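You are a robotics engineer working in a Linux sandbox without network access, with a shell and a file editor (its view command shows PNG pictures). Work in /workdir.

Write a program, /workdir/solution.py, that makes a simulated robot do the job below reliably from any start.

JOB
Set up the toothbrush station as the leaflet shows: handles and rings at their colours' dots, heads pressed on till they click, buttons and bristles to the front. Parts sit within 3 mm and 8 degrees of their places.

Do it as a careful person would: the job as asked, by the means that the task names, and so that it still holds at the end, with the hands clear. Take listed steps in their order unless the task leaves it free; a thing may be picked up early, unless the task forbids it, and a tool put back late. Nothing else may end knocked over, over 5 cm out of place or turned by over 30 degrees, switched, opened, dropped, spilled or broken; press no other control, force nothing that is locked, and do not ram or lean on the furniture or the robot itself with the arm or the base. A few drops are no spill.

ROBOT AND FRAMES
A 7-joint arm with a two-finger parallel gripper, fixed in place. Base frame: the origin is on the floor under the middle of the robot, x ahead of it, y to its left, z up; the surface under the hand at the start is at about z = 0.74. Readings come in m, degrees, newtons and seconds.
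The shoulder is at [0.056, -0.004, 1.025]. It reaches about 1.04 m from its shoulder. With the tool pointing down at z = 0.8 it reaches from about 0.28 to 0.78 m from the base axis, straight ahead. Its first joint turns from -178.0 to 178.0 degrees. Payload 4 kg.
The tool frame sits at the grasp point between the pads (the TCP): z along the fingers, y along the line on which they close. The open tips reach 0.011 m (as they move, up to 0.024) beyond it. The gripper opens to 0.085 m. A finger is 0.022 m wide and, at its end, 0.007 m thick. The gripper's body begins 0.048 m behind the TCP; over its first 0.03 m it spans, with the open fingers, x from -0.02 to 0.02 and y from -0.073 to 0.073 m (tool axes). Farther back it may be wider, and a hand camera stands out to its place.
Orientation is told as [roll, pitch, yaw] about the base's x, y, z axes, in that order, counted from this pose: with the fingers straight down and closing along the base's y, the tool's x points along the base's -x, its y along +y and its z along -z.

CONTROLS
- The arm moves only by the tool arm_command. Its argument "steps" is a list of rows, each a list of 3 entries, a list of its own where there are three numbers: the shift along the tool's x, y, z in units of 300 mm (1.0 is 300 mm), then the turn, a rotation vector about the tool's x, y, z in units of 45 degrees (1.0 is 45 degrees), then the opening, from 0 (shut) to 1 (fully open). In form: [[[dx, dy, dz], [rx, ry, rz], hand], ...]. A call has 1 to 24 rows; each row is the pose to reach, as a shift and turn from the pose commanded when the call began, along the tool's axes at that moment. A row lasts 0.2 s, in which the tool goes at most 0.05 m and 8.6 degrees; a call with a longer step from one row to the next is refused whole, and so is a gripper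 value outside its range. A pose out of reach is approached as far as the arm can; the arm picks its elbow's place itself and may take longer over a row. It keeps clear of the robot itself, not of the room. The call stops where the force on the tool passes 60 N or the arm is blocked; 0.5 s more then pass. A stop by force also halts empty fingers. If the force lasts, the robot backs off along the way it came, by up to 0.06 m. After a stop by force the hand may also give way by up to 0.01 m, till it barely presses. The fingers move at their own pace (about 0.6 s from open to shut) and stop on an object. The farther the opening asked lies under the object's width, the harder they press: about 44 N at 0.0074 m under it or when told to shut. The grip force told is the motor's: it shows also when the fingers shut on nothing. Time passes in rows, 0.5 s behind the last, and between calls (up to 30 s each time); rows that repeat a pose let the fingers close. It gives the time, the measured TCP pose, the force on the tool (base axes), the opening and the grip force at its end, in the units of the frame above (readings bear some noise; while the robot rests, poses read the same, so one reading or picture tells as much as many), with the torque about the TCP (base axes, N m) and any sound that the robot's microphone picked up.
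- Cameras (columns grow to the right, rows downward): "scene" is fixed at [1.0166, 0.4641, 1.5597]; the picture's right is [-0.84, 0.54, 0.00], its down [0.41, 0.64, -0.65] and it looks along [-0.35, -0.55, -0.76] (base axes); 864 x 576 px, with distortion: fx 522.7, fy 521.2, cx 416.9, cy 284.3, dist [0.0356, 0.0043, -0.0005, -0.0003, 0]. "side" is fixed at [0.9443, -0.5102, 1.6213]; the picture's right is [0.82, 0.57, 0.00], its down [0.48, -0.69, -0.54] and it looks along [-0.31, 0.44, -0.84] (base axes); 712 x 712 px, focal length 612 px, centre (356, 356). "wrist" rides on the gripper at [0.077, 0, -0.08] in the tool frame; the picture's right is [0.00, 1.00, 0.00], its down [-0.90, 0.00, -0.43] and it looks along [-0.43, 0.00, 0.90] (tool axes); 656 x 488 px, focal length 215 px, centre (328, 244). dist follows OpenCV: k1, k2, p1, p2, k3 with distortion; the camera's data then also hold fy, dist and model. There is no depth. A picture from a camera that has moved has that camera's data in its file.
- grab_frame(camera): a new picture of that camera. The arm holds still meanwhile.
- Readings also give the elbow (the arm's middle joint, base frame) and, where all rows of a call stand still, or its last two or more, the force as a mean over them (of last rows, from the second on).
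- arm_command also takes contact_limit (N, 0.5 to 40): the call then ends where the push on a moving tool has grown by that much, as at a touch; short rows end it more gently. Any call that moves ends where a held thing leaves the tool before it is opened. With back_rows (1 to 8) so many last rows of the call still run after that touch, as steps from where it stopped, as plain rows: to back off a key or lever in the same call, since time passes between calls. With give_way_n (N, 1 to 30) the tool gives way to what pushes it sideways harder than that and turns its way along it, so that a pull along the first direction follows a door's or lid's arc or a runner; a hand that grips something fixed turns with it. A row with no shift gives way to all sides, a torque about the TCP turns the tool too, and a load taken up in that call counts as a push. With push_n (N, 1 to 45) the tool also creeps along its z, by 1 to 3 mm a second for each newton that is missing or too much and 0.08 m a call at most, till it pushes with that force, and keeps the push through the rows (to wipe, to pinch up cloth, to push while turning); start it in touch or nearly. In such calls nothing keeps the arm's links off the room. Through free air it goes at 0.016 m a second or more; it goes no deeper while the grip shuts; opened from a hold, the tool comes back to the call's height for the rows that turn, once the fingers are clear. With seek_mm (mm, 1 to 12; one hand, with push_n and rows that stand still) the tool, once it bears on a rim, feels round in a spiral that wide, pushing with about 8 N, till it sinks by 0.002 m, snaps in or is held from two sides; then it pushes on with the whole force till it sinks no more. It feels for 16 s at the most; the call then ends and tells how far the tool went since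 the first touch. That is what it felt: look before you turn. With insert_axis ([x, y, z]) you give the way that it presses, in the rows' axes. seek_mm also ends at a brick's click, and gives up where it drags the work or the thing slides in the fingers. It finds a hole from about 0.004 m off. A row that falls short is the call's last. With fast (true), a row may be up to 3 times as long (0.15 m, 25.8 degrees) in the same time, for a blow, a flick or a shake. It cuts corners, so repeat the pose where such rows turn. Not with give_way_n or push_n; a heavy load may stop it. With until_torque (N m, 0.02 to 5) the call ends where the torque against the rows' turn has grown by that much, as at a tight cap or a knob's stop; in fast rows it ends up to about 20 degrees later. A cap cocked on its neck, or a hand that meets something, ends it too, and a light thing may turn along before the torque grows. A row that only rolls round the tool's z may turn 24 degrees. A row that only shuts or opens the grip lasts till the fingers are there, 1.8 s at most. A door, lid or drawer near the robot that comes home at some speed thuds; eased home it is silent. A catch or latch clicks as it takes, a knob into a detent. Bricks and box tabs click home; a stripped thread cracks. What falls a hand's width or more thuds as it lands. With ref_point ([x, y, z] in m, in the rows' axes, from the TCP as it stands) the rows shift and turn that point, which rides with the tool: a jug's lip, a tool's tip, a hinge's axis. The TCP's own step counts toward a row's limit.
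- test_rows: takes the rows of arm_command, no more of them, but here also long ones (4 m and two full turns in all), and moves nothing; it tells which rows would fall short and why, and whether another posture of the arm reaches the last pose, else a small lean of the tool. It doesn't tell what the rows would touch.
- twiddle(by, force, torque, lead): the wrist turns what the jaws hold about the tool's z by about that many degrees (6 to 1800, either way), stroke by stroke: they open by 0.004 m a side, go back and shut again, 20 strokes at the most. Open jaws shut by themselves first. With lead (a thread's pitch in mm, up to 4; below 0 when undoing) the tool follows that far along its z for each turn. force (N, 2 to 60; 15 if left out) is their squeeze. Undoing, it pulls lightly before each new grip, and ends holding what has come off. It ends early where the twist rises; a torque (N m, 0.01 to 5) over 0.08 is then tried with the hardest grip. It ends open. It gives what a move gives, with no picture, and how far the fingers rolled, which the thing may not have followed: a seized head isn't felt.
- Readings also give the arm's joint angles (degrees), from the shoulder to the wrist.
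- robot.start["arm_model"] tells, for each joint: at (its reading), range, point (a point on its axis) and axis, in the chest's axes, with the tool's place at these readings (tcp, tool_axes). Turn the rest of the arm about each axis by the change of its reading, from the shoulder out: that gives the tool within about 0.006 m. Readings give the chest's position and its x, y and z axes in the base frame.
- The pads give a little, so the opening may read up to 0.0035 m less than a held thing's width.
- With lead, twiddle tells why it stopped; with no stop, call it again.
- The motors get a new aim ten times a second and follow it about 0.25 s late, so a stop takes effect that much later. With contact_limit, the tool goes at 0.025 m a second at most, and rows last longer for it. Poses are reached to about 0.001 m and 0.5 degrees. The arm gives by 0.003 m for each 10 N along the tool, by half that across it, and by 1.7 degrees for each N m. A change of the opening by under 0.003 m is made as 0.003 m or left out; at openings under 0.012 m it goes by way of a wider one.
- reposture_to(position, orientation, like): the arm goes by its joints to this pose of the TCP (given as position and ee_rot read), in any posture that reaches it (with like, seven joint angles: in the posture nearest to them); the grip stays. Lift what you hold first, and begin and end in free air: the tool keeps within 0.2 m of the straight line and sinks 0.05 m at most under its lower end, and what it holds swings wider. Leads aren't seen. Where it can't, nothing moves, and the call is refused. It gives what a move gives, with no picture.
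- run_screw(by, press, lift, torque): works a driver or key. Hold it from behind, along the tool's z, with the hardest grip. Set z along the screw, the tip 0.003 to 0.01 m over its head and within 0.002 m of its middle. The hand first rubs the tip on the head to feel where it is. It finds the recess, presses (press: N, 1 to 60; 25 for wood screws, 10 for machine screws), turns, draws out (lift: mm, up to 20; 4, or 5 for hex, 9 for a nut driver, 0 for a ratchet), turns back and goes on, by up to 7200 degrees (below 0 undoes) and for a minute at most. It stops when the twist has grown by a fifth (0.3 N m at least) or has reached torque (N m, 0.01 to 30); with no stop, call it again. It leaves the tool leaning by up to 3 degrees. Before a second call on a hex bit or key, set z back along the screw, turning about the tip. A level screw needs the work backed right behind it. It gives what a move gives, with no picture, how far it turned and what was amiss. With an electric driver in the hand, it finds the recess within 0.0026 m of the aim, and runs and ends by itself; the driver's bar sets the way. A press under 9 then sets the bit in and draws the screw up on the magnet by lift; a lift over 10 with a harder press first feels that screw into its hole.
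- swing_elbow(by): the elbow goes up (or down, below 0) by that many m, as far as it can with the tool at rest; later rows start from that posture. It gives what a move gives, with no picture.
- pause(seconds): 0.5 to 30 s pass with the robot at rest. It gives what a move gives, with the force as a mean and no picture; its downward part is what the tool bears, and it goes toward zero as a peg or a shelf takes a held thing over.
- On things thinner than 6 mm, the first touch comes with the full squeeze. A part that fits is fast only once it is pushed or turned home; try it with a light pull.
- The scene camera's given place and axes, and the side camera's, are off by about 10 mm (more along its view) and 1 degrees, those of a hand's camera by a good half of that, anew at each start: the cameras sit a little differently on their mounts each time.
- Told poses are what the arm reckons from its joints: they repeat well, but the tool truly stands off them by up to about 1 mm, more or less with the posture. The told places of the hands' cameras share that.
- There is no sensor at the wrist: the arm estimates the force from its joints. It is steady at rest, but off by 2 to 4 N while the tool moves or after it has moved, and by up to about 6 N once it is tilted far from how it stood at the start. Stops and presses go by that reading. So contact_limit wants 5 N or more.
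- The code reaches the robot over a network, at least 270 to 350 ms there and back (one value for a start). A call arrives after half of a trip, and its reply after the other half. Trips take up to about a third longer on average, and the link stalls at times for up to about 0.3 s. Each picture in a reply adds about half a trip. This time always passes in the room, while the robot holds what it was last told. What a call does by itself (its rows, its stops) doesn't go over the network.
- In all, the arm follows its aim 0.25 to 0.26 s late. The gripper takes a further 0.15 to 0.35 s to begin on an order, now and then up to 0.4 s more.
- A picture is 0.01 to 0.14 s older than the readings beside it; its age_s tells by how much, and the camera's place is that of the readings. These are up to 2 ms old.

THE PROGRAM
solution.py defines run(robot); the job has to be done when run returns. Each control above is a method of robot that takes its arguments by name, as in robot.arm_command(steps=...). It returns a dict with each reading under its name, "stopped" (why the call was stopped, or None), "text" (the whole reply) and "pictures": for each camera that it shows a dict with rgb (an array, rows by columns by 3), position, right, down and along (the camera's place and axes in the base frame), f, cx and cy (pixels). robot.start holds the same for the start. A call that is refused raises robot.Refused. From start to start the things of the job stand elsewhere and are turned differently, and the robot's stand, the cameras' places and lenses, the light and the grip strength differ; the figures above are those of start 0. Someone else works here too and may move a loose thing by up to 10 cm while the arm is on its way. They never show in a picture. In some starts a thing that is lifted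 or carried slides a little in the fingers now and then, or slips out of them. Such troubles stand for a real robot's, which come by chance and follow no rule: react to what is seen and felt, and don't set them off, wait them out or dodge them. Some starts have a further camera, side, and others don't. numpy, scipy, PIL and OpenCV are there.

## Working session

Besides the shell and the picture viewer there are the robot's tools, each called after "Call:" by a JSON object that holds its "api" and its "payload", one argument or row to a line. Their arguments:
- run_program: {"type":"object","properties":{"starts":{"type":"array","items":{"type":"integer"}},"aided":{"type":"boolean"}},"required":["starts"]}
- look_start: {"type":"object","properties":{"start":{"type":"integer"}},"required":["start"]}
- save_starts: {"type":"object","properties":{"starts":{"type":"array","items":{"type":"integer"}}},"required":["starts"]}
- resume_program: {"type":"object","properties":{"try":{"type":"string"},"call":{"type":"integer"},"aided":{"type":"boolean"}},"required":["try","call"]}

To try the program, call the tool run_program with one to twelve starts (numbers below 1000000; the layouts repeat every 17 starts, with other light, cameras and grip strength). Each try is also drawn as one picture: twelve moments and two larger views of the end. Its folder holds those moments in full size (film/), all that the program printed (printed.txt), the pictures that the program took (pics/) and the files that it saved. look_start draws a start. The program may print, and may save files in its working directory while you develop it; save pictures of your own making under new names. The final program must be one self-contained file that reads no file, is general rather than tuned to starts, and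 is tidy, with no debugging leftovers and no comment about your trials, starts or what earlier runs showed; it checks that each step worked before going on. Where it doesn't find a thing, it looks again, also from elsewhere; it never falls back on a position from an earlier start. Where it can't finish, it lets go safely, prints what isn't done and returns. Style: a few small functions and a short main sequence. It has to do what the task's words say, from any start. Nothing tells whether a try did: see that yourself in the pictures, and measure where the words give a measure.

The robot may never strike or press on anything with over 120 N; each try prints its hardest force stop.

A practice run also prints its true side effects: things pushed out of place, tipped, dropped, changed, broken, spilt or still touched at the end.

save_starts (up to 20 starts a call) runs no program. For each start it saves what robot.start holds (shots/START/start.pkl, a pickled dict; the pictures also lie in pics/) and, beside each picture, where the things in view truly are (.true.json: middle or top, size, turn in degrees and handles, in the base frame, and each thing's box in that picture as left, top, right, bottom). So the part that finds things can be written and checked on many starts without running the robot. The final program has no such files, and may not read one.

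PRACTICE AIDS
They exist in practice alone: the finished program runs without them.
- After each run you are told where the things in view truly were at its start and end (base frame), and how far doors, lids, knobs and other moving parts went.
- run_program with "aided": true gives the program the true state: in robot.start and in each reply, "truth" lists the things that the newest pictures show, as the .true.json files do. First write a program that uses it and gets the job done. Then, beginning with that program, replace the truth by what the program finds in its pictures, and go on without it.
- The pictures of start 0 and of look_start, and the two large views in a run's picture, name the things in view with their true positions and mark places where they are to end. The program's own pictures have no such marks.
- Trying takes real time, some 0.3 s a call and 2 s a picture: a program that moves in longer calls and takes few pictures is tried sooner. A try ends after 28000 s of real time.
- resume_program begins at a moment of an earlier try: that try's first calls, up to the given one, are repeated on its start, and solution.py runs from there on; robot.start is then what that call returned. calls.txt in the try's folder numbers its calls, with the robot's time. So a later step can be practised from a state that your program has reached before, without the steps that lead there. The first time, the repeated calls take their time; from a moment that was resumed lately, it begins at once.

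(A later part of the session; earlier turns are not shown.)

```bash
cd /workdir; cut -c1-220 runs/016_start106/log.txt | sed -n '150,260p' | grep -v '^   [a-z]'; cat src/a_geometry.py src/b_parts.py
```

```text
c271 p91 RECOVER pink handle [696.3 5.6 752.0] 91.35 4.79 [694.4 1.4 769.1 0.0 15.0 65.8] [695.2 16.7 815.9 0.0 -76.4 -80.0]
c274 p92 take pink handle [-0.1 -0.1 0.0 0.0 0.0 0.0] 0.76
c280 p92   gripped 26.50 43.90 [-0.1 0.2 -0.2 -0.0 0.1 -0.1]
c286 p92   stood [0.9 -0.4 0.4 -0.3 -0.1 0.0] [1.9 1.8 2.6] 26.50
c316 p103 survey 
c316 p103 TROUBLE missing Counter({('handle', 'pink'): 1})
c341 p114 survey 
c341 p114 plan pink handle 1.34 [699.5 -0.7 864.1 0.0 0.0 -44.6] [543.2 41.9 874.1 0.0 0.0 28.0]
c344 p115 take pink handle [-0.1 0.2 0.0 0.0 0.0 -0.3] 0.88
c353 p115   gripped 27.20 44.20 [-0.4 -0.6 0.3 0.5 0.2 -0.2]
c359 p117   held [0.2 -0.1 -0.2] [0.7 0.2 0.4] 0.81 27.20 [0.3 -0.0 -124.5 -0.3 -0.4 332.2]
c359 p117   seat [-0.1 -0.2] 0.74
c363 p117   push (0, 0) [-0.0 -0.4 -0.7 0.0 -0.1 0.0] [0.2 0.7 4.8] False
c366 p118   check [0.0 -0.5 0.0 0.0 0.0 0.9] 0.76
"""Sets up the toothbrush station: cups, handles, rings, heads, then timer and tube.

Lengths are in mm and angles in degrees. A pose is [x, y, z, roll, pitch, yaw] in the base frame.
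A part's frame stands on the middle of its foot, with z up and x to its front. The hand's frame
sits at the TCP, with z back along the fingers and x toward the wrist camera.
"""
from collections import Counter
from contextlib import suppress
from copy import copy
from dataclasses import dataclass, replace
from functools import lru_cache, reduce
from itertools import cycle, islice, permutations, product

import cv2
import numpy as np
from scipy.ndimage import gaussian_filter1d
from scipy.optimize import linear_sum_assignment
from scipy.spatial.transform import Rotation


class Trouble(Exception):
    """A step that did not work."""


# ---------------------------------------------------------------- geometry

def matrix(pose):
    result = np.eye(4)
    result[:3, :3] = Rotation.from_euler("xyz", pose[3:], degrees=True).as_matrix()
    result[:3, 3] = pose[:3]
    return result


def pose_of(transform, near_yaw=0.0):
    angles = Rotation.from_matrix(transform[:3, :3]).as_euler("xyz", degrees=True)
    angles[2] = near_yaw + wrap(angles[2] - near_yaw)
    return np.r_[transform[:3, 3], angles]


def chain(*poses):
    """The last pose, given in the frame of the one before it, and so on, in the first one's frame."""
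    return pose_of(reduce(np.matmul, map(matrix, poses)), sum(pose[5] for pose in poses))


def inverse(pose):
    return pose_of(np.linalg.inv(matrix(pose)), -pose[5])


def to_world(pose, points):
    transform = matrix(pose)
    return np.asarray(points, float) @ transform[:3, :3].T + transform[:3, 3]


def to_local(pose, points):
    transform = matrix(pose)
    return (np.asarray(points, float) - transform[:3, 3]) @ transform[:3, :3]


def wrap(angle, period=360):
    return (angle + period / 2) % period - period / 2


def upright(point, yaw=0.0):
    return np.r_[point, 0.0, 0.0, yaw]


def spin(yaw):
    return upright([0, 0, 0], yaw)


def tipped(point, heading, tilt, turn):
    """A pose that leans by the tilt toward the heading, and is turned about its own z."""
    return chain(upright(point, heading), [0, 0, 0, 0, tilt, 0], spin(turn))


def lean(pose):
    """The angle between a pose's z and the vertical."""
    return np.degrees(np.arccos(np.clip(matrix(pose)[2, 2], -1, 1)))


def raised(pose, height):
    return pose + [0, 0, height, 0, 0, 0]


def apart(a, b):
    return float(np.hypot(a[0] - b[0], a[1] - b[1]))


def unit(vectors):
    return vectors / (np.linalg.norm(vectors, axis=-1, keepdims=True) + 1e-9)


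def box_gap(points, frame, low, high):
    """The distance from each point to a box that is given in the frame."""
    local = to_local(frame, points)
    return np.linalg.norm(local - np.clip(local, low, high), axis=-1)


def ramp(values, low, high):
    return np.clip((values - low) / (high - low), 0, 1)


def circle(centre, radius, count=32, plane=(0, 1)):
    """Points and tangents of a circle, as rows of six."""
    angles = np.linspace(0, 2 * np.pi, count, endpoint=False)
    rows = np.zeros((count, 6))
    rows[:, plane] = radius * np.c_[np.cos(angles), np.sin(angles)]
    rows[:, np.add(plane, 3)] = np.c_[-np.sin(angles), np.cos(angles)]
    rows[:, :3] += centre
    return rows


def line(start, end, count=12):
    """Points and tangents of a straight edge, as rows of six."""
    points = np.linspace(start, end, count + 2)[1:-1]
    return np.c_[points, np.tile(unit(np.subtract(end, start)), (count, 1))]


# ---------------------------------------------------------------- the station and its parts

COLOURS = ("teal", "pink", "blue", "yellow")
TABLE_HEIGHT, BASE_HEIGHT, TRAY_HEIGHT, HOLE_DEPTH = 740.0, 28.0, 8.0, 22.0
# In the base's frame: on its top, in the middle of the row of holes, with x to the front.
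SLOTS, DOT_AHEAD = (-84.0, -28.0, 28.0, 84.0), 31.0
FRONT_HOLES = {"timer": (61.0, 56.0, 13.0), "tube": (61.0, -56.0, 14.0)}
BASE_BOX = (-33, -115, -BASE_HEIGHT), (87, 115, 0)
# The room that the leaflet may take up: it stands behind the base and leans back.
LEAFLET_FRAME, LEAFLET_BOX = np.array([-88, 0, -BASE_HEIGHT, 0, -30, 0]), ((-40, -255, 0), (0, 255, 315))


def stem(*heights, radius=2.0, ahead=0.0):
    return np.vstack([circle((ahead, 0, height), radius, 8)[:, :3] for height in heights])


@dataclass(eq=False)
class Shape:
    """What a kind of part looks like and how it is held."""
    profile: tuple  # (height, radius) from foot to top; where it is oval, (height, radius along x, radius along y)
    rims: tuple  # (height, radius, side): visible circles, on a face that looks up (1), down (-1) or on the wall (0)
    marks: tuple  # (colour map, wanted, points); the map "own" stands for the part's colour
    width: float = 0.0  # between the pads
    grips: tuple = ()  # heights for the fingertips, the best first
    waists: tuple = ()  # heights at which to grip it when it has fallen over
    turns: tuple = (0,)  # directions of the hand's x from the part's front
    period: float = 0.0  # turns after which it looks the same; 0 if it is round
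    level: float = 0.0  # of its foot over the hole's floor, when it is home
    entry: float = HOLE_DEPTH  # how far over its home it meets what takes it

    @property
    def height(self):
        return self.profile[-1][0]


SHAPES = {
    "cup": Shape(
        profile=((0, 18.6), (36, 18.6)),
        rims=((0, 18.2, -1), (36, 18.7, 1), (35, 14.9, 1)),
        marks=(("ridge", True, circle((0, 0, 36), 16.5, 16)[:, :3]), ("ridge", False, stem(36, radius=9)),
               ("pale", True, stem(18, radius=12))),
        width=36.3, grips=(23.5,), waists=(26, 18)),
    "handle": Shape(
        profile=((0, 14.2), (105, 13.8), (120, 12.8), (135.4, 10.5), (135.5, 5), (143, 5), (143.1, 2), (162, 2)),
        rims=((0, 13.6, -1), (135.4, 10.5, 1), (135.5, 5, 0), (143, 5, 1)),
        marks=(("own", True, stem(24, radius=8)), ("own", True, stem(112, radius=8)),
               ("own", False, stem(136, radius=24))),
        width=25.4, grips=(100,), waists=(75, 100, 50), turns=tuple(range(-35, 36, 7)), period=360, level=4, entry=32),
    "ring": Shape(
        profile=((0, 10), (8, 10)),
        rims=((0, 9.8, -1), (8, 10, 1), (7.6, 5.8, 1)),
        marks=(("own", True, stem(4, 8, radius=7.5)), ("own", False, stem(4, radius=15)),
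               ("own", False, stem(8, radius=1))),
        width=20.5, grips=(1.2,), waists=(4,), level=139.4, entry=27),
    "head": Shape(
        profile=((0, 7), (18, 7.2), (45, 3.4), (60, 3), (60.1, 7), (73, 7)),
        rims=((0, 6.7, -1),),
        marks=(("bristles", True, stem(66, radius=3, ahead=8)), ("pale", True, stem(8, 24)),
               ("bristles", False, stem(8, 24)), ("pale", True, stem(68, ahead=-2))),
        width=13.3, grips=(48,), waists=(14,), period=360, level=147.5, entry=19),
    "timer": Shape(
        profile=((0, 12.3), (84, 12.3)),
        rims=((0, 12, -1), (84, 12.3, 1), (73, 12.3, 0), (12, 12.3, 0)),
        marks=(("orange", True, stem(80, radius=9)), ("orange", True, stem(4, 80, radius=11)),
               ("orange", False, stem(84, radius=18))),
        width=24.5, grips=(66, 58), waists=(45, 65)),
    "tube": Shape(
        profile=((0, 13.4), (20, 13.5), (53, 12.5, 15), (80, 9, 17.6), (103, 4.6, 19.4), (121, 1, 21.2),
                 (127.6, 1, 21.2)),
        rims=((0, 12.7, -1), (22, 13.4, 0), (37.3, 13, 0), (52.3, 12.5, 0)),
        marks=(("green", True, stem(8, radius=11)), ("green", True, stem(44, radius=11)),
               ("pale", True, stem(80, 112))),
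        width=4, grips=(112,), waists=(42, 28), turns=(90,), period=180),
    "peg": Shape(
        profile=((0, 4), (6, 4)),
        rims=((6, 4, 1),),
        marks=(("bump", True, stem(6)), ("bump", False, stem(6, radius=8)))),
}
# A fallen head may hide its bristles, and only the sand tells a fallen timer's foot from its top.
FALLEN_MARKS = {
    "head": (("bump", True, stem(4, 16, radius=3)), ("bump", True, stem(32, 48, 66, radius=1)),
             ("bump", False, stem(10, 44, radius=13)), ("pale", True, stem(8, 24))),
    "timer": (("orange", True, stem(6, radius=7)), ("orange", True, stem(78, radius=7)),
              ("pale", False, stem(20)), ("pale", True, stem(56, 64))),
}
BRISTLE_FRAME = np.array([0, 0, 66.5, 0, 90, 0])
BRISTLE_DISC = ((-4, 5.8), (0, 6.6), (11.6, 6)), ((-4, 5.5, -1), (4.2, 6.2, 0), (11.6, 5.7, 1))
BORE = 5.9
PANEL, BUTTON = (13.5, 5.4, 49.7, 105.4), ((15.2, 0, 94.4), 3.9)
CIRCLE = np.linspace(0, 2 * np.pi, 128, endpoint=False)


@dataclass(eq=False)
class Part:
    kind: str
    colour: str
    pose: np.ndarray
    seat: np.ndarray = None  # where it belongs, once it has been put there

    @property
    def shape(self):
        return SHAPES[self.kind]

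    @property
    def name(self):
        return self.kind, self.colour

    @property
    def middle(self):
        return to_world(self.pose, [0, 0, self.shape.height / 2])

    @property
    def stands(self):
        return lean(self.pose) < 1

    def __str__(self):
        return f"{self.colour} {self.kind}".strip()


def section(profile, heights):
    """A body's radii along x and y at the heights."""
    levels, radii = [row[0] for row in profile], np.array([(row[1], row[-1]) for row in profile])
    return np.stack([np.interp(heights, levels, column) for column in radii.T], -1)


def body_outline(profile, rims, eye, top=np.inf):
    """The edges of a round or oval body, as seen from the eye, up to the given height."""
    def surface(heights, angles):
        """Points, tangents along and round the body, and how far the wall there faces the eye."""
        spoke = np.stack([np.cos(angles), np.sin(angles)], -1)
        radii, ones = section(profile, heights), np.ones(np.broadcast(heights, angles).shape)
        points = np.dstack([radii * spoke, heights * ones])
        along = np.dstack([(section(profile, heights + 0.01) - radii) / 0.01 * spoke, ones])
        around = unit(np.dstack([radii * spoke[..., ::-1] * [-1, 1], 0 * ones]))
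        return points, along, around, (unit(np.cross(around, along)) * unit(eye - points)).sum(-1)

    low, high = profile[0][0], min(profile[-1][0], top)
    points, along, _, facing = surface(np.linspace(low, high, 8 + int((high - low) / 4))[1:-1, None], CIRCLE[None])
    grazed = (facing * np.roll(facing, 1, 1) < 0) & (facing.max(1, keepdims=True) > 0.05)
    rows = [np.c_[points[grazed], along[grazed]]]
    for height, radius, side in rims:
        points, _, around, facing = (value[0] for value in surface(np.array([[height]]), CIRCLE[None, ::4]))
        scale = np.r_[[radius / section(profile, height)[0]] * 2, 1]
        shown = ((eye[2] - height) * side > 0) | ((scale[0] > 0.9) & (facing > 0))
        rows.append(np.c_[points * scale, around][shown])
    return np.vstack(rows)


def part_outline(kind, eye):
    """A part's visible edges in its own frame, as rows of points and tangents."""
    shape = SHAPES[kind]
    rows = [body_outline(shape.profile, shape.rims, eye, {"head": 56, "tube": 115}.get(kind, np.inf))]
    if kind == "handle" and eye[0] > 0.5 * np.hypot(*eye[:2]):
        ahead, half, low, high = PANEL
        rows += [line((ahead, y, low), (ahead, y, high)) for y in (-half, half)]
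        rows += [line((ahead + 0.7, -half, z), (ahead + 0.7, half, z), 4) for z in (low, high)] + [circle(*BUTTON, 12, (1, 2))]
    if kind == "head":
        disc = body_outline(*BRISTLE_DISC, to_local(BRISTLE_FRAME, eye))
        rows.append(np.c_[to_world(BRISTLE_FRAME, disc[:, :3]), disc[:, 3:] @ matrix(BRISTLE_FRAME)[:3, :3].T])
    if kind == "ring":
        bore = circle((0, 0, 0.4), BORE, 24)
        rows.append(bore[np.hypot(*(bore[:, :2] + (eye[:2] - bore[:, :2]) * 6 / eye[2]).T) < BORE])
    if kind == "tube":
        height, thick, wide = shape.profile[-1]
        rows.append(line((-thick * np.sign(eye[0]), -wide, height), (-thick * np.sign(eye[0]), wide, height), 20))
    return np.vstack(rows)


@lru_cache(None)
def surface_points(kind):
    outlines = [part_outline(kind, eye)[:, :3] for eye in circle((0, 0, 200), 300, 5)[:, :3]]
    return np.vstack(outlines + [[0, 0, SHAPES[kind].height]])


def skin(part):
    return to_world(part.pose, surface_points(part.kind))


def resting(kind, pose):
    """The pose, raised until the part's lowest point is at the height that its foot was given."""
    return raised(pose, pose[2] - skin(Part(kind, "", pose))[:, 2].min())
```

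```bash
cd /workdir; cat src/c_hand.py src/d_view.py src/e_base.py
```

```text
# ---------------------------------------------------------------- the hand and the arm

FULL_OPENING, WIDE_OPENING, TAKING_PLAY, PUTTING_PLAY = 85, 60, 13.0, 9.0
TOOL_TO_HAND = np.diag([1.0, -1.0, -1.0])
CAMERA_PLACE = np.array([77.0, 0.0, 80.0])
CAMERA_AXES = Rotation.from_euler("y", 25.5, degrees=True).as_matrix() @ [[0, -1, 0], [-1, 0, 0], [0, 0, -1]]
UPPER_ARM, FOREARM, HAND_LENGTH = 421.0, 314.0, 309.5
WRIST_REACH, WRIST_BEND = 712.0, (12.0, 108.0)
SHOULDER = np.array([60.0, 0.0, 1025.0])


def finger_pivot(opening):
    """Where a finger hinges on its inner link: (y, z) in the hand's frame."""
    out = opening / 2 + 7.5
    return np.array([out, 77.1 - np.sqrt(57.5 ** 2 - (out - 13.2) ** 2)])


def tip_height(opening):
    return finger_pivot(opening)[1] - 44.2


@lru_cache(None)
def hand_balls(opening):
    """The hand as balls (x, y, z, radius) in its own frame."""
    pivot = finger_pivot(opening)
    crank = np.arcsin(37 / 57.5) - np.arcsin((pivot[0] - 13.2) / 57.5) - 0.13
    knuckle = np.array([30.6 + 31.8 * np.cos(crank), 83.1 - 31.8 * np.sin(crank)])
    bars = [(pivot - [3.8, 41], pivot - [3.8, 10], 3.8, 12), (pivot + [3, -29], pivot + [3, 0], 4, 12),
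            (pivot + [3, -10], pivot + [18, 6.5], 6, 14), (pivot + [18, 6.5], knuckle, 6, 14),
            (pivot, (13.2, 77.1), 6, 20)]
    balls = [(x, side * y, z, radius) for start, end, radius, half in bars for side in (1, -1)
             for y, z in np.linspace(start, end, 2 + int(apart(start, end) / 7.5))
             for x in np.linspace(radius - half, half - radius, half // 4)]
    balls += [(x, y, 60 + abs(y) / 3, 12) for x in (-8, 8) for y in (-24, -8, 8, 24)]
    balls += [(0, y, 80, 21) for y in (-25, 0, 25)] + [(0, 0, z, 40) for z in (108, 135)]
    balls += [(0, 0, z, 47) for z in range(175, 320, 35)] + [(58, y, 152, 21) for y in (-30, 0, 30)]
    balls += [(-42, y, z, 12) for y in (-7, 7) for z in (84, 98, 112)] + [(84, 0, 93, 20), (58, 0, 112, 12)]
    return np.array(balls)


def fits_in_hand(points, opening):
    """Whether points, given in the hand's frame, stay clear of the palm and the fingers' inner links."""
    x, y, z = np.abs(points[:, 0]), np.abs(points[:, 1]), points[:, 2]
    out, height = finger_pivot(opening)
    room = np.interp(z, (height, 77.1), (out, 13.2)) - 6
    return not np.any((x < 21) & (z > 46.5) | (x < 20) & (z > height - 6) & (y > room) | (x < 42) & (z > 68))


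def wrist_of(pose):
    return to_world(pose, [0, 0, HAND_LENGTH]) - SHOULDER


def outward(point):
    return np.degrees(np.arctan2(point[1] - SHOULDER[1], point[0] - SHOULDER[0]))


def reachable(pose):
    """Whether the arm gets there with its elbow up and room left in its joints."""
    wrist = wrist_of(pose)
    span = np.linalg.norm(wrist)
    if span > WRIST_REACH + 0.1 or abs(pose[5] - outward(pose)) > 140:
        return False
    along = (span ** 2 + UPPER_ARM ** 2 - FOREARM ** 2) / (2 * span)
    up = unit(np.array([0, 0, 1]) - wrist * wrist[2] / span ** 2)
    forearm = unit(wrist / span * along + up * np.sqrt(max(UPPER_ARM ** 2 - along ** 2, 0)) - wrist)
    axes, side = matrix(pose)[:3, :3], unit(np.cross([0, 0, 1], wrist))
    x, y, z = forearm @ axes
    twist = np.arctan2(axes[:, 2] @ side, axes[:, 2] @ np.cross(side, forearm))
    twist, bend, roll = np.degrees([twist, np.arccos(np.clip(z, -1, 1)), np.arctan2(y, -x)])
    return abs(twist) < 100 and WRIST_BEND[0] < bend < WRIST_BEND[1] and abs(roll) < 155


def drawn_in(pose):
    """The pose, moved level toward the shoulder as far as the arm's length demands."""
    wrist = wrist_of(pose)
    excess = max(np.hypot(*wrist[:2]) - np.sqrt(WRIST_REACH ** 2 - wrist[2] ** 2), 0)
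    return pose - np.r_[unit(wrist[:2]) * excess, 0, 0, 0, 0]


def between(start, end, step=45.0, turn=7.5):
    """Evenly spaced poses after start, up to end."""
    change = end - start
    count = max(np.linalg.norm(change[:3]) / step, np.abs(change[3:]).sum() / turn, 1)
    return list(np.linspace(start, end, int(np.ceil(count)) + 1)[1:])


class Arm:
    """Moves the hand through poses, and keeps the last readings."""

    def __init__(self, robot):
        self.robot, self.opening = robot, robot.start["grip_width"] * 1000
        self.read(robot.start, outward(np.multiply(robot.start["position"], 1000)) + robot.start["joint angles"][6])

    def read(self, reply, near_yaw):
        roll, pitch, yaw = reply["ee_rot"]
        self.pose = np.r_[np.multiply(reply["position"], 1000), -roll, -pitch, near_yaw + wrap(yaw - 180 - near_yaw)]
        self.width, self.reply = reply["grip_width"] * 1000, reply

    def command(self, control, near_yaw, **arguments):
        try:
            self.read(control(**arguments), near_yaw)
        except self.robot.Refused as refusal:
            raise Trouble(f"the robot refuses ({refusal})") from refusal

    def is_empty(self):
        """Whether the fingers have shut on nothing."""
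        return self.opening == 0 and self.width < 1.5

    def follow(self, poses, **options):
        """Runs the poses as rows; returns why the arm stopped short, or None."""
        for first in range(0, len(poses), 24):
            steps = [np.linalg.inv(matrix(self.pose)) @ matrix(pose) for pose in poses[first:first + 24]]
            rows = [[(TOOL_TO_HAND @ step[:3, 3] / 300).tolist(),
                     (TOOL_TO_HAND @ Rotation.from_matrix(step[:3, :3]).as_rotvec(degrees=True) / 45).tolist(),
                     float(np.clip(self.opening / FULL_OPENING, 0, 1))] for step in steps]
            self.command(self.robot.arm_command, poses[first + len(rows) - 1][5], steps=rows, **options)
            if self.is_empty():
                raise Trouble("the fingers are empty")
            if self.reply["stopped"]:
                return self.reply["stopped"]
        return None

    def move(self, *corners, step=38.0):
        """Goes in straight lines from corner to corner, as far out as the arm's length allows."""
        for corner in corners:
            for _ in range(3):
                poses = [drawn_in(pose) for pose in between(self.pose, corner, step)]
                stopped = self.follow(poses + poses[-1:])
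                if stopped:
                    raise Trouble(f"the arm stopped on its way ({stopped})")
                if np.abs(self.pose - poses[-1]).max() < 4:
                    break
            else:
                raise Trouble("the arm does not get there")

    def align(self, pose):
        """Goes to a nearby pose, correcting until the readings agree with it."""
        for _ in range(5):
            self.move(pose, step=12)
            if apart(pose, self.pose) < 0.3:
                return

    def rise(self, height, step=38.0):
        self.move(raised(self.pose, height - self.pose[2]), step=step)

    def lower(self, height, step=5.0, force=7):
        """Goes straight down to the height, or until it pushes on something with that force."""
        self.follow(between(self.pose, raised(self.pose, height - self.pose[2]), step), contact_limit=force)

    def grip(self, opening):
        self.opening = min(opening, FULL_OPENING)
        self.follow([self.pose])

    def settle(self):
        self.command(self.robot.pause, self.pose[5], seconds=1.0)

    def unfold(self, pose):
        """Goes by the joints to the pose, into the posture with the elbow up."""
        self.command(self.robot.reposture_to, pose[5], position=(pose[:3] / 1000).tolist(),
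                     orientation=[0.0, 0.0, float(wrap(pose[5] + 180))],
                     like=[float(outward(pose)), 25, 0, 65, 0, 90, 0])


# ---------------------------------------------------------------- pictures

class View:
    """A white-balanced picture with its camera's pose. Give hand and opening for the wrist camera."""

    def __init__(self, picture, hand=None, opening=None, mount=np.zeros(6)):
        self.image = balanced(picture["rgb"])
        self.focal = np.array([picture["f"], picture.get("fy", picture["f"])])
        self.centre = np.array([picture["cx"], picture["cy"]])
        self.lens = np.r_[picture.get("dist", []), np.zeros(5)][:5]
        self.told = np.eye(4)
        self.told[:3, :3] = Rotation.from_matrix(np.c_[picture["right"], picture["down"], picture["along"]]).as_matrix()
        self.told[:3, 3] = np.multiply(picture["position"], 1000)
        self.hand, self.opening, self.maps = None, opening, {}
        if hand is not None:
            self.told[:3, :3] = self.told[:3, :3] @ CAMERA_AXES.T
            self.told[:3, 3] = hand[:3]
            self.hand = pose_of(self.told, hand[5])
        self.set_mount(mount)

    def set_mount(self, mount):
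        """Mount is how far the wrist camera truly sits from its nominal place on the hand."""
        self.camera = self.told.copy()
        if self.hand is not None:
            self.camera = self.told @ matrix(mount + np.r_[CAMERA_PLACE, 0, 0, 0])
            self.camera[:3, :3] = self.camera[:3, :3] @ CAMERA_AXES
        self.eye, self.mount = self.camera[:3, 3], mount

    def from_hand(self):
        """The same view, with the hand's frame in place of the base frame."""
        view = copy(self)
        view.told, view.hand = np.eye(4), np.zeros(6)
        view.set_mount(self.mount)
        return view

    def project(self, points):
        local = (points - self.eye) @ self.camera[:3, :3]
        flat = local[..., :2] / np.maximum(local[..., 2:], 1.0)
        if self.lens.any():
            k1, k2, p1, p2, k3 = self.lens
            r2, cross = np.minimum((flat ** 2).sum(-1, keepdims=True), 4), flat[..., :1] * flat[..., 1:]
            flat = (flat * (1 + r2 * (k1 + r2 * (k2 + r2 * k3))) + 2 * cross * [p1, p2]
                    + (r2 + 2 * flat ** 2) * [p2, p1])
        return flat * self.focal + self.centre

    def map(self, name):
        """How well each pixel fits a colour or a feature, from 0 to 1."""
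        if name not in self.maps:
            self.maps[name] = (self.open_pixels() if name == "open" else colour_map(self.image, name)).astype("f4")
        return self.maps[name]

    def open_pixels(self):
        """The pixels that the hand does not cover."""
        rows, columns = self.image.shape[:2]
        if self.hand is None:
            return np.ones((rows, columns))
        pixels = np.stack(np.meshgrid(np.arange(1.5, columns, 4), np.arange(1.5, rows, 4)), -1)
        rays = unit(np.dstack([(pixels - self.centre) / self.focal, np.ones(pixels.shape[:2])]))
        balls = hand_balls(round(self.opening))
        balls = balls[(balls[:, 2] < 120) & (balls[:, 0] < 50)]
        centres = (to_world(self.hand, balls[:, :3]) - self.eye) @ self.camera[:3, :3]
        along = rays.astype("f4") @ centres.T.astype("f4")
        hit = (along > 0) & ((centres ** 2).sum(1) - along ** 2 < (balls[:, 3] + 1) ** 2)
        return cv2.resize(1 - hit.any(-1).astype("f4"), (columns, rows))

    def hide(self, points):
        """Counts the region that the points span as covered."""
        pixels = np.clip(self.project(points), -3000, 3000).astype(np.int32)
        cv2.fillConvexPoly(self.map("open"), cv2.convexHull(pixels), 0)

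    def sample(self, name, points):
        return pick_pixels(self.map(name), self.project(points))


def pick_pixels(image, pixels, how=cv2.INTER_LINEAR):
    grid = np.clip(pixels, -50, 5000).astype("f4").reshape(-1, pixels.shape[-2], 2)
    return cv2.remap(image, grid, None, how).reshape(pixels.shape[:-1] + image.shape[2:])


def balanced(rgb):
    """The picture scaled so that its light grey surfaces come out neutral and equally bright."""
    image = cv2.GaussianBlur(np.asarray(rgb, "f4") / 255, (0, 0), 0.6)
    pixels = image[::4, ::4].reshape(-1, 3)
    high = pixels.max(1)
    grey = pixels[(high > 0.6 * np.percentile(high, 95)) & (high - pixels.min(1) < 0.24 * high)]
    return image * (0.7 / np.median(grey, 0)).astype("f4") if len(grey) > 50 else image


HUES = {"teal": (173, 18, 0.20), "pink": (339, 26, 0.13), "blue": (226, 16, 0.18), "yellow": (51, 12, 0.33),
        "orange": (24, 12, 0.55), "green": (132, 24, 0.15), "bristles": (212, 14, 0.17)}


def colour_map(image, name):
    hue, saturation, value = cv2.split(cv2.cvtColor(image, cv2.COLOR_RGB2HSV))
    if name in HUES:
        middle, spread, least = HUES[name]
        return (ramp(np.abs(wrap(hue - middle)), spread + 3, spread - 3)
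                * ramp(saturation, least - 0.04, least + 0.04) * ramp(value, 0.12, 0.2))
    if name == "edges":
        slopes = [cv2.Sobel(np.sqrt(image), -1, *order) for order in ((1, 0), (0, 1))]
        return ramp(np.sqrt(np.square(slopes).sum((0, 3))), 0.05, 0.4)
    pale = ramp(saturation, 0.26, 0.16) * ramp(value, 0.2, 0.3)
    light = np.log(image.min(2) + 0.03)
    if name == "bump":
        return ramp(cv2.morphologyEx(light, cv2.MORPH_TOPHAT, np.ones((15, 15))), 0.08, 0.25)
    if name == "ridge":
        return pale * ramp(cv2.morphologyEx(light, cv2.MORPH_TOPHAT, np.ones((13, 13))), 0.08, 0.25)
    return pale


def edge_offsets(view, pixels, normals, reach):
    """How far along each normal the clearest nearby edge lies, and whether there is one."""
    steps = np.arange(-reach - 2, reach + 2.01, 0.25)
    strip = pick_pixels(view.image, pixels[:, None] + normals[:, None] * steps[:, None], cv2.INTER_CUBIC)
    slope = np.linalg.norm(gaussian_filter1d(strip, 2.5, axis=1, order=1), axis=2)[:, 6:-6]
    before, middle, after, steps = slope[:, :-2], slope[:, 1:-1], slope[:, 2:], steps[7:-7]
    merit = np.sqrt(middle) * ((middle >= before) & (middle > after)) * np.exp(-0.5 * (steps / reach) ** 2)
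    best = np.arange(len(pixels)), merit.argmax(1)
    shift = 0.125 * (after - before)[best] / np.maximum((2 * middle - before - after)[best], 1e-9)
    clear = (merit[best] > 0) & (middle[best] > 0.004)
    return np.where(clear, steps[best[1]] + shift, 0), clear


def fit_edges(views, values, free, outline, project, reaches, stiffness=0.0):
    """Adjusts the free values until the outline lies on the pictures' edges.

    outline(values, view) gives points and tangents; project(values, view, points) gives their pixels.
    Stiffness pulls the values toward zero. Returns the values and the share of the visible outline that found its edge.
    """
    values, share = np.array(values, float), 0.0
    for reach in reaches:
        slopes, gaps, shown = [], [], 0
        for view in views:
            rows = outline(values, view)
            pixels = project(values, view, rows[:, :3])
            tangents = unit(project(values, view, rows[:, :3] + 0.05 * rows[:, 3:]) - pixels)
            normals = tangents[:, ::-1] * [1, -1]
            offsets, clear = edge_offsets(view, pixels, normals, reach)
            visible = pick_pixels(view.map("open"), pixels) > 0.9
            moved = [project(values + 0.01 * np.eye(len(values))[k], view, rows[:, :3]) for k in free]
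            slopes.append((((np.array(moved) - pixels) * normals).sum(-1).T / 0.01)[clear & visible])
            gaps.append(offsets[clear & visible])
            shown += visible.sum()
        slopes, gaps, step = np.vstack(slopes), np.concatenate(gaps), np.zeros(len(free))
        if len(gaps) < 12:
            return values, 0.0
        for scale in np.geomspace(reach, max(reach / 5, 0.3), 8):
            weighted = slopes.T / (1 + ((gaps - slopes @ step) / scale) ** 2) ** 2
            step = np.linalg.solve(weighted @ slopes + (0.05 + stiffness) * np.eye(len(free)),
                                   weighted @ gaps - stiffness * values[list(free)])
        values[list(free)] += step
        share = (np.abs(gaps - slopes @ step) < 0.8).sum() / max(shown, 1)
    return values, share


class Sweep:
    """Lays the views over a level grid, to find where a thing's marks all fit."""

    def __init__(self, views, frame, ahead, across, spacing=2.0):
        x, y = np.meshgrid(np.arange(*ahead, spacing), np.arange(*across, spacing), indexing="ij")
        self.views, self.frame, self.spacing, self.layers = views, frame, spacing, {}
        self.grid = to_world(frame, np.dstack([x, y, 0 * x])).astype("f4")
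        self.trust = [1 / (1 + (np.linalg.norm(self.grid - view.eye, axis=2)
                                / (view.eye[2] - frame[2])) ** 8).astype("f4") for view in views]

    def layer(self, name, height):
        if (name, height) not in self.layers:
            fits, seen = 0.0, 1e-4
            for view, trust in zip(self.views, self.trust):
                pixels = view.project(self.grid + np.float32([0, 0, height]))
                weight = trust * pick_pixels(view.map("open"), pixels)
                fits, seen = fits + weight * pick_pixels(view.map(name), pixels), seen + weight
            self.layers[name, height] = fits / seen
        return self.layers[name, height]

    def score(self, marks, stance):
        """How well each grid point fits a thing that has this pose relative to it."""
        score = 1.0
        for name, wanted, points in marks:
            share = np.mean([np.roll(self.layer(name, 4 * round(z / 4)),
                                     (-round(x / self.spacing), -round(y / self.spacing)), (0, 1))
                             for x, y, z in to_world(stance, points)], 0)
            score = score * (share if wanted else 1 - share)
        return score

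    def peaks(self, marks, stances, least, gap):
        """Yields the best-fitting poses, the best first and at least gap apart, as (score, pose)."""
        tops, found = [], []
        for stance in stances:
            score = self.score(marks, stance)
            top = (score >= cv2.dilate(score, np.ones((5, 5)))) & (score > least)
            pose = chain(spin(self.frame[5]), stance)
            tops += [(value, pose + np.r_[point, 0, 0, 0]) for value, point in zip(score[top], self.grid[top])]
        for value, pose in sorted(tops, key=lambda top: -top[0]):
            if all(apart(pose, other) > gap for other in found):
                found.append(pose)
                yield value, pose


# ---------------------------------------------------------------- finding the base

def base_outline(values=None, view=None):
    holes = [circle((0, y, 0), 19) for y in SLOTS] + [circle((DOT_AHEAD, y, 0), 7, 20) for y in SLOTS]
    return np.vstack(holes + [circle((x, y, 0), radius) for x, y, radius in FRONT_HOLES.values()])


def read_dots(views, pose, scale=1.0):
    """The colour of each slot's dot, and how well the third best of them fits."""
    spots = to_world(pose, [circle((DOT_AHEAD, y * scale, 0), 2.5, 8)[:, :3] for y in SLOTS])
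    scores = np.mean([[view.sample(colour, spots).mean(1) for colour in COLOURS] for view in views], 0).T
    slots, colours = linear_sum_assignment(-scores)
    return [COLOURS[index] for index in colours], np.sort(scores[slots, colours])[1]


def base_likeness(view, pose, scale):
    """How well the view shows a row of dots on grey, with a dark hole behind each."""
    def brightness(x, y):
        spots = to_world(pose, circle((x, y * scale, 0), 12)[:, :3])
        return np.mean(pick_pixels(view.image, view.project(spots))) + 1e-3

    grey = view.sample("pale", to_world(pose, line((DOT_AHEAD + 13, -100, 0), (DOT_AHEAD + 13, 100, 0))[:, :3])).mean()
    holes = np.mean([ramp(brightness(0, y) / brightness(DOT_AHEAD, y), 1.0, 0.8) for y in SLOTS])
    return read_dots([view], pose, scale)[1] * grey * holes


def find_base(view):
    """The base's rough pose, or None."""
    sweep = Sweep([view], upright([0, 0, TABLE_HEIGHT + BASE_HEIGHT]), (-100, 1000), (-900, 900), 2.5)
    dots = []
    for colour in COLOURS:
        marks = [(colour, True, stem(0, radius=3)), (colour, False, stem(0, radius=15))]
        dots += [(colour, pose[:3]) for _, pose in islice(sweep.peaks(marks, [np.zeros(6)], 0.5, 15), 8)]
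    best, best_score = None, 0.45
    for (first, start), (last, end) in permutations(dots, 2):
        for low, high in ((SLOTS[0], SLOTS[3]), (SLOTS[0], SLOTS[2]), (SLOTS[1], SLOTS[3])):
            scale = apart(start, end) / (high - low)
            if first != last and 0.85 < scale < 1.15:
                yaw = np.degrees(np.arctan2(start[0] - end[0], end[1] - start[1]))
                pose = upright(to_world(upright(start, yaw), [-DOT_AHEAD, -low * scale, 0]), yaw)
                score = base_likeness(view, pose, scale)
                if score > best_score:
                    best, best_score = pose, score
    return best


def fit_base(views, base, free, reaches):
    """Fits the wrist camera's mount (values 0 to 5) and the base's pose (6 to 11) to views of the base."""
    def project(values, view, points):
        view.set_mount(values[:6])
        return view.project(to_world(values[6:], points))

    values, share = fit_edges(views, np.r_[views[0].mount, base], free, base_outline, project, reaches)
    for view in views:
        view.set_mount(values[:6])
    return values[6:], share
```

```bash
cd /workdir; cat src/f_find.py src/g_plan.py
```

```text
# ---------------------------------------------------------------- finding the parts

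SEARCH_AREA = (-180, 320), (-600, 600)


def fit_part(views, part, free=(0, 1), reaches=(4, 2.5, 1.5, 1.5), frame=None, start=np.zeros(7), stiffness=0.0):
    """Fits a part's pose to the edges in the views. Also returns the share of its edges found.

    Values 0 to 5 shift and turn the part in the frame; value 6 spins it about its own axis.
    """
    frame = upright(part.pose[:3]) if frame is None else frame
    outer, inner = matrix(frame), np.linalg.inv(matrix(frame)) @ matrix(part.pose)

    def placed(values):
        return outer @ matrix(values[:6]) @ inner @ matrix(spin(values[6]))

    def outline(values, view):
        return part_outline(part.kind, (np.linalg.inv(placed(values)) @ np.r_[view.eye, 1])[:3])

    def project(values, view, points):
        transform = placed(values)
        return view.project(points @ transform[:3, :3].T + transform[:3, 3])

    free = [index for index in free if index < 6 or part.shape.period]
    values, share = fit_edges(views, start, free, outline, project, reaches, stiffness)
    return replace(part, pose=pose_of(placed(values), part.pose[5])), share


def outline_map(view, part, name):
    return view.sample(name, to_world(part.pose, part_outline(part.kind, to_local(part.pose, view.eye))[:, :3]))


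def refine(views, part):
    """Settles a part's place, and its turn from wherever that may be."""
    def edges(pose):
        return sum(outline_map(view, replace(part, pose=pose), "edges").sum() for view in views)

    def best_fit(poses, free):
        return max((fit_part(views, replace(part, pose=pose), free) for pose in poses), key=lambda fit: fit[1])

    fitted, share = fit_part(views, part)
    if 0.3 < share < 0.6:
        fitted, share = best_fit([fitted.pose] + [chain(part.pose, spin(turn), upright([5, 0, 0]), spin(-turn))
                                                  for turn in range(0, 360, 60)], (0, 1))
    if not part.shape.period or share < 0.3:
        return fitted, share
    turns = [chain(fitted.pose, spin(turn)) for turn in np.arange(0, part.shape.period, 6)]
    return best_fit(sorted(turns, key=edges)[-3:], (0, 1, 6))


def fit_held(views, held):
    """A held part's pose in the hand's frame, where it may have slid and turned, and the share of its edges found."""
    def merit(slide):
        points = to_world(chain(grip, slide[:6], inverse(grip), held.pose, spin(slide[6])), outline)
        return np.min([view.sample("edges", points) for view in views], 0).mean() - 0.003 * np.linalg.norm(slide)

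    views, grip = [view.from_hand() for view in views], upright(to_world(held.pose, [0, 0, held.shape.grips[0] + 12]))
    outline = part_outline(held.kind, to_local(held.pose, views[0].eye))[:, :3]
    rolls = (0,) if held.kind in ("ring", "tube") else (0, -2, 2, -4, 4, -6, 6)
    turns = (0, -8, 8) if held.kind == "handle" else (0,)
    slides = list(np.array(list(product((0, -2.5, 2.5), (0,), (0, 3, -3, -6), rolls, (0, -4, 4, -8, 8), (0,), turns)), float))
    free = (0, 1, 2, 3, 4) + (6,) * (len(turns) > 1)
    fits = [fit_part(views, held, free, (3, 2, 1.5, 1.5, 1.5), grip, slide, 0.2)
            for slide in slides[:1] + sorted(slides, key=merit)[-8:]]
    return max(fits, key=lambda fit: fit[1] + 0.04 * (fit is fits[0]))


def in_colour(marks, colour):
    return [(colour if name == "own" else name, wanted, points) for name, wanted, points in marks]


def nearest_views(views, part, least=0.75):
    shown = [view for view in views if outline_map(view, part, "open").mean() > least]
    return sorted(shown, key=lambda view: apart(view.eye, part.middle))[:4]


def candidates(sweep, kind, colour, allowed):
    """The parts of one kind that stand on the table or a tray and whose marks and edges fit, the best first."""
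    levels = (-BASE_HEIGHT, TRAY_HEIGHT - BASE_HEIGHT)
    turns = range(0, 360, 45) if kind == "head" else [0]
    stances = [upright([0, 0, level], turn) for level in levels for turn in turns]
    peaks = sweep.peaks(in_colour(SHAPES[kind].marks, colour), stances, 0.02, 12)
    tops, found = list(islice((peak for peak in peaks if allowed(peak[1])), 10)), []
    for score, pose in tops:
        near = nearest_views(sweep.views, Part(kind, colour, pose))
        if near and score > 0.25 * tops[0][0]:
            starts = [raised(pose, sweep.frame[2] + level - pose[2]) for level in levels]
            part, share = max((refine(near, Part(kind, colour, start)) for start in starts), key=lambda fit: fit[1])
            if share > 0.6 and all(apart(part.pose, other.pose) > 12 for _, other in found):
                found.append((share * score ** 0.3, part))
    return [part for _, part in sorted(found, key=lambda entry: -entry[0])]


def on_base(pose, base):
    return box_gap(np.r_[pose[:2], base[2] - 1], base, *BASE_BOX) == 0


def find_parts(views, base, wanted):
    """The standing parts, at most as many of each (kind, colour) as wanted, and the pegs beside the rings."""
    def off_base(pose):
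        return not on_base(pose, base)

    def beside_ring(pose):
        return 12 < min(apart(pose, part.pose) for part in found if part.kind == "ring") < 34

    sweep, found = Sweep(views, base, *SEARCH_AREA), []
    for (kind, colour), count in wanted.items():
        found += candidates(sweep, kind, colour, off_base)[:count]
    if any(part.kind == "ring" for part in found):
        found += candidates(sweep, "peg", "", beside_ring)
    return found


def any_stances(kind):
    """Poses of a part at every tilt, with its lowest point on the table, a tray, a holder or the base."""
    return [resting(kind, tipped([0, 0, level], heading, tilt, 0))
            for level in (-BASE_HEIGHT, TRAY_HEIGHT - BASE_HEIGHT, -10, 0) for tilt in np.linspace(0, 179, 13)
            for heading in np.linspace(0, 360, 1 + int(23 * np.sin(np.radians(tilt))), endpoint=False)]


def fit_freely(views, part, changes):
    """The best fit of a part's whole pose, starting from each of the changes to it."""
    starts = [replace(part, pose=chain(part.pose, change)) for change in changes]
    return max((fit_part(views, start, range(6), (8, 6, 4, 3, 2, 1.5, 1.5), upright(start.middle)) for start in starts),
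               key=lambda fit: fit[1])


def find_stray(views, base, kind, colour, known):
    """A part, other than the known ones, that lies, leans or stands where it fell, as a list of one or none."""
    def sight(part):
        """The views that show a part well; none if it could be a picture on the leaflet."""
        off_leaflet = box_gap(skin(part), chain(base, LEAFLET_FRAME), *LEAFLET_BOX).min() > 2
        near = nearest_views(views, part, 0.6) if off_leaflet else []
        return near if len(near) > 1 else []

    for view, part in product(views, known):
        view.hide(skin(part))
    marks = in_colour(FALLEN_MARKS.get(kind, SHAPES[kind].marks), colour)
    peaks = islice(Sweep(views, base, *SEARCH_AREA).peaks(marks, any_stances(kind), 0.15, 6), 400)
    guesses = [(Part(kind, colour, pose), score ** 0.3) for score, pose in peaks]
    guesses = islice(((part, weight) for part, weight in guesses if sight(part)), 40)
    fits = [(*fit_freely(sight(part), part, [spin(0)]), weight) for part, weight in guesses]
    changes = [upright([0, 0, shift]) for shift in (0, -8, 8, -18, 18)]
    changes += [spin(turn) for turn in np.arange(30, SHAPES[kind].period, 30)]
    best, best_merit = [], 0.0
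    for part, _, weight in sorted((fit for fit in fits if sight(fit[0])), key=lambda fit: -fit[1] * fit[2])[:4]:
        near = sight(part)
        part, share = fit_freely(near, fit_freely(near, part, changes)[0], changes)
        note("  stray", part, part.middle, lean(part.pose), share, weight)
        if share > 0.62 and share * weight > best_merit and sight(part):
            best, best_merit = [straightened(part, base)], share * weight
    return best


def straightened(part, base):
    """The part as it truly stands, if it seems to stand, either way up for a ring, on a known surface."""
    if part.kind == "ring" and lean(part.pose) > 90:
        part = replace(part, pose=chain(part.pose, [0, 0, part.shape.height, 180, 0, 0]))
    if lean(part.pose) > (12 if part.kind == "ring" else 6):
        return part
    foot = part.middle - [0, 0, part.shape.height / 2]
    for level in (-BASE_HEIGHT, TRAY_HEIGHT - BASE_HEIGHT, 0):
        if abs(base[2] + level - foot[2]) < 1.8:
            foot[2] = base[2] + level
    return replace(part, pose=upright(foot, part.pose[5]))


# ---------------------------------------------------------------- keeping clear, and choosing grips

FREE_SPOTS = tuple(product((130, 155), (0, -70, 70)))  # in the base's frame


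def part_balls(part):
    """A part as discs (x, y, z, radius) across its axis."""
    profile = part.shape.profile
    heights = np.unique(np.r_[np.arange(0, part.shape.height, 12), [row[0] for row in profile]])
    spots = [(0, y, height, thick) for height, (thick, wide) in zip(heights, section(profile, heights))
             for y in np.unique(np.linspace(thick - wide, wide - thick, 5))]
    spots = np.array(spots + [(5.5, 0, part.shape.height, 6.3)] * (part.kind == "head"))
    return np.c_[to_world(part.pose, spots[:, :3]), spots[:, 3]]


def carried(poses, balls):
    """Balls given in the hand's frame, at each of the hand's poses."""
    return np.array([np.c_[to_world(pose, balls[:, :3]), balls[:, 3]] for pose in poses])


def gaps_to_parts(balls, parts):
    """The least gap between each set of balls and the parts, counting all the room below a part as taken."""
    gaps = np.full(len(balls), np.inf)
    for part in parts:
        columns = part_balls(part)
        columns[:, 2] += columns[:, 3] * np.sin(np.radians(lean(part.pose)))
        spread = np.linalg.norm(columns[:, :2] - part.pose[:2], axis=1).max()
        near = np.linalg.norm(balls[..., :2] - part.pose[:2], axis=-1) - balls[..., 3] < spread + 50
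        chosen = balls[near][:, None]
        aside = np.linalg.norm(chosen[..., :2] - columns[:, :2], axis=-1) - columns[:, 3]
        gap = np.hypot(np.maximum(aside, 0), np.maximum(chosen[..., 2] - columns[:, 2], 0)) - chosen[..., 3]
        np.minimum.at(gaps, np.nonzero(near)[0], gap.min(1))
    return gaps


def clearances(balls, base, parts, over_base=False):
    """The least gap between each set of balls and the parts, the leaflet and, unless over it, the base."""
    boxes = [(chain(base, LEAFLET_FRAME), *LEAFLET_BOX)] + ([] if over_base else [(base, *BASE_BOX)])
    gaps = [(box_gap(balls[..., :3], *box) - balls[..., 3]).min(1) for box in boxes]
    return np.min(gaps + [gaps_to_parts(balls, parts)], 0)


@dataclass
class Plan:
    """How to bring a part elsewhere: the hand's poses for taking and putting it, and the width between the pads."""
    cost: float = np.inf
    part: Part = None
    take: np.ndarray = None
    put: np.ndarray = None
    width: float = 0.0


def grip_pose(point, width, pitch, yaw):
    """The hand's pose over a point, with the lowest corner of the fingertips level with it."""
    shift = np.clip(pitch / 3, -6, 6)
    lift = (11 - abs(shift)) * abs(np.sin(np.radians(pitch)))
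    turned = np.array([0, 0, lift, 0, pitch, yaw])
    return turned + np.r_[point - matrix(turned)[:3, :3] @ [shift, 0, tip_height(width)], 0, 0, 0]


def facing_out(pose):
    """The same pose, with its yaw counted from the side that faces away from the shoulder."""
    return np.r_[pose[:5], outward(pose) + wrap(pose[5] - outward(pose))]


def best_pose(poses, opening, base, others, over_base=False):
    """The cheapest of the hand's poses that is in reach and clear, as (cost, pose)."""
    poses = [pose for pose in map(facing_out, poses)
             if reachable(pose) and reachable(raised(pose, 60)) and reachable(drawn_in(raised(pose, 170)))]
    if not poses:
        return np.inf, None
    gaps = clearances(carried(poses, hand_balls(round(opening))), base, others, over_base)
    costs = [0.012 * abs(pose[5] - outward(pose)) + 0.04 * apart(pose, drawn_in(raised(pose, 170))) for pose in poses]
    costs = np.where(gaps > 1, costs + 0.12 * np.maximum(8 - gaps, 0) ** 2, np.inf)
    return costs.min(), poses[costs.argmin()]


def plan_grip(part, seat, base, others):
    """The best plan for bringing a standing part to its seat."""
    def hand_at(pose, play):
        point, yaws = to_world(pose, [0, 0, height]), pose[5] + turn + np.arange(0, 360, shape.period or 10)
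        return best_pose([grip_pose(point, shape.width, pitch, yaw) for yaw in yaws], shape.width + play,
                         base, others, on_base(pose, base))

    shape, best = part.shape, Plan()
    for pitch, height, turn in product(sorted(range(-40, 41, 5), key=abs), shape.grips, shape.turns):
        cost = 0.1 * abs(pitch) + 0.015 * abs(turn - np.median(shape.turns)) + shape.grips.index(height)
        hand = grip_pose([0, 0, height], shape.width, pitch, turn)
        if cost < best.cost and fits_in_hand(to_local(hand, surface_points(part.kind)), shape.width):
            (take_cost, take), (put_cost, put) = hand_at(part.pose, TAKING_PLAY), hand_at(seat, PUTTING_PLAY)
            if cost + take_cost + put_cost < best.cost:
                best = Plan(cost + take_cost + put_cost, part, take, put, shape.width)
    return best


def clears_floor(hand, floor):
    """Whether all of the hand but its fingertips stays above that height."""
    balls = carried([hand], hand_balls(WIDE_OPENING)[hand_balls(WIDE_OPENING)[:, 2] > 15])[0]
    return (balls[:, 2] - balls[:, 3]).min() > floor + 10


def plan_tip(part, goals, base, others):
    """The best plan for bringing a fallen part to one of the goal poses."""
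    floor, axis, best = skin(part)[:, 2].min(), matrix(part.pose)[:3, 2], Plan()
    heading = np.degrees(np.arctan2(axis[1], axis[0]))
    for height, pitch, side in product(part.shape.waists, sorted(range(-75, 76, 15), key=abs), (0, 180)):
        width, point = 2 * section(part.shape.profile, height)[0], to_world(part.pose, [0, 0, height])
        hand = grip_pose(np.r_[point[:2], max(point[2] - 9, floor + 2.5)], width, pitch, heading + side)
        cost, take = best_pose([hand], width + TAKING_PLAY, base, others)
        cost += 0.0005 * pitch ** 2 + part.shape.waists.index(height)
        if cost < best.cost and clears_floor(take, floor) and fits_in_hand(to_local(take, skin(part)), width):
            puts = [chain(goal, inverse(part.pose), take) for goal in goals]
            puts = [put for put in puts if abs(put[4]) < 78 and abs(put[3]) < 5 and clears_floor(put, TABLE_HEIGHT)]
            put_cost, put = best_pose(puts, WIDE_OPENING, base, others)
            if put is not None and cost + put_cost + 0.0005 * put[4] ** 2 < best.cost:
                best = Plan(cost + put_cost + 0.0005 * put[4] ** 2, part, take, put, width)
    return best


def free_poses(part, tilt, base, others):
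    """Poses of a fallen part at that tilt on the bare table in front of the base, with room around them."""
    turn = Rotation.from_matrix(matrix(part.pose)[:3, :3]).as_euler("ZYZ", degrees=True)[2]
    poses = []
    for (x, y), heading in product(FREE_SPOTS, range(0, 360, 20)):
        pose = tipped([0, 0, 0], base[5] + heading, tilt, turn)
        pose[:3] = to_world(base, [x, y, -BASE_HEIGHT]) - to_world(pose, [0, 0, part.shape.height / 2]) * [1, 1, 0]
        if tilt > 0 or part.shape.period < 360 or abs(wrap(pose[5] - base[5])) < 100:
            poses.append(resting(part.kind, pose))
    gaps = clearances(np.array([part_balls(replace(part, pose=pose)) for pose in poses]), base, others)
    return [pose for pose, gap in zip(poses, gaps) if gap > 18]


def plan_standing_up(part, base, others):
    """A plan that stands a fallen part on the table or, failing that, lays it where it can be stood up from."""
    def standing_up(fallen):
        return plan_tip(fallen, free_poses(fallen, 0, base, others), base, others)

    plan = standing_up(part)
    if plan.part is not None:
        return plan
    plans = [(plan_tip(part, [pose], base, others), pose) for pose in free_poses(part, 89, base, others)]
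    plans = sorted((entry for entry in plans if entry[0].part is not None), key=lambda entry: entry[0].cost)
    return next((plan for plan, pose in plans if standing_up(replace(part, pose=pose)).cost < plan.cost + 12), Plan())


def route(start, goal, balls, base, parts):
    """The corners of a way that goes up, across as low as is clear, and down."""
    for height in np.arange(max(start[2], goal[2]), 1250, 15):
        over = [np.r_[pose[:2], height, pose[3:]] for pose in (start, goal)]
        across = [drawn_in(pose) for pose in over[:1] + between(*over, 20)]
        if clearances(carried(across, balls), base, parts).min() > 14:
            return [end for begin, end in zip([start] + over, over + [goal]) if np.abs(end - begin).max() > 0.5]
    raise Trouble("no clear way")
```

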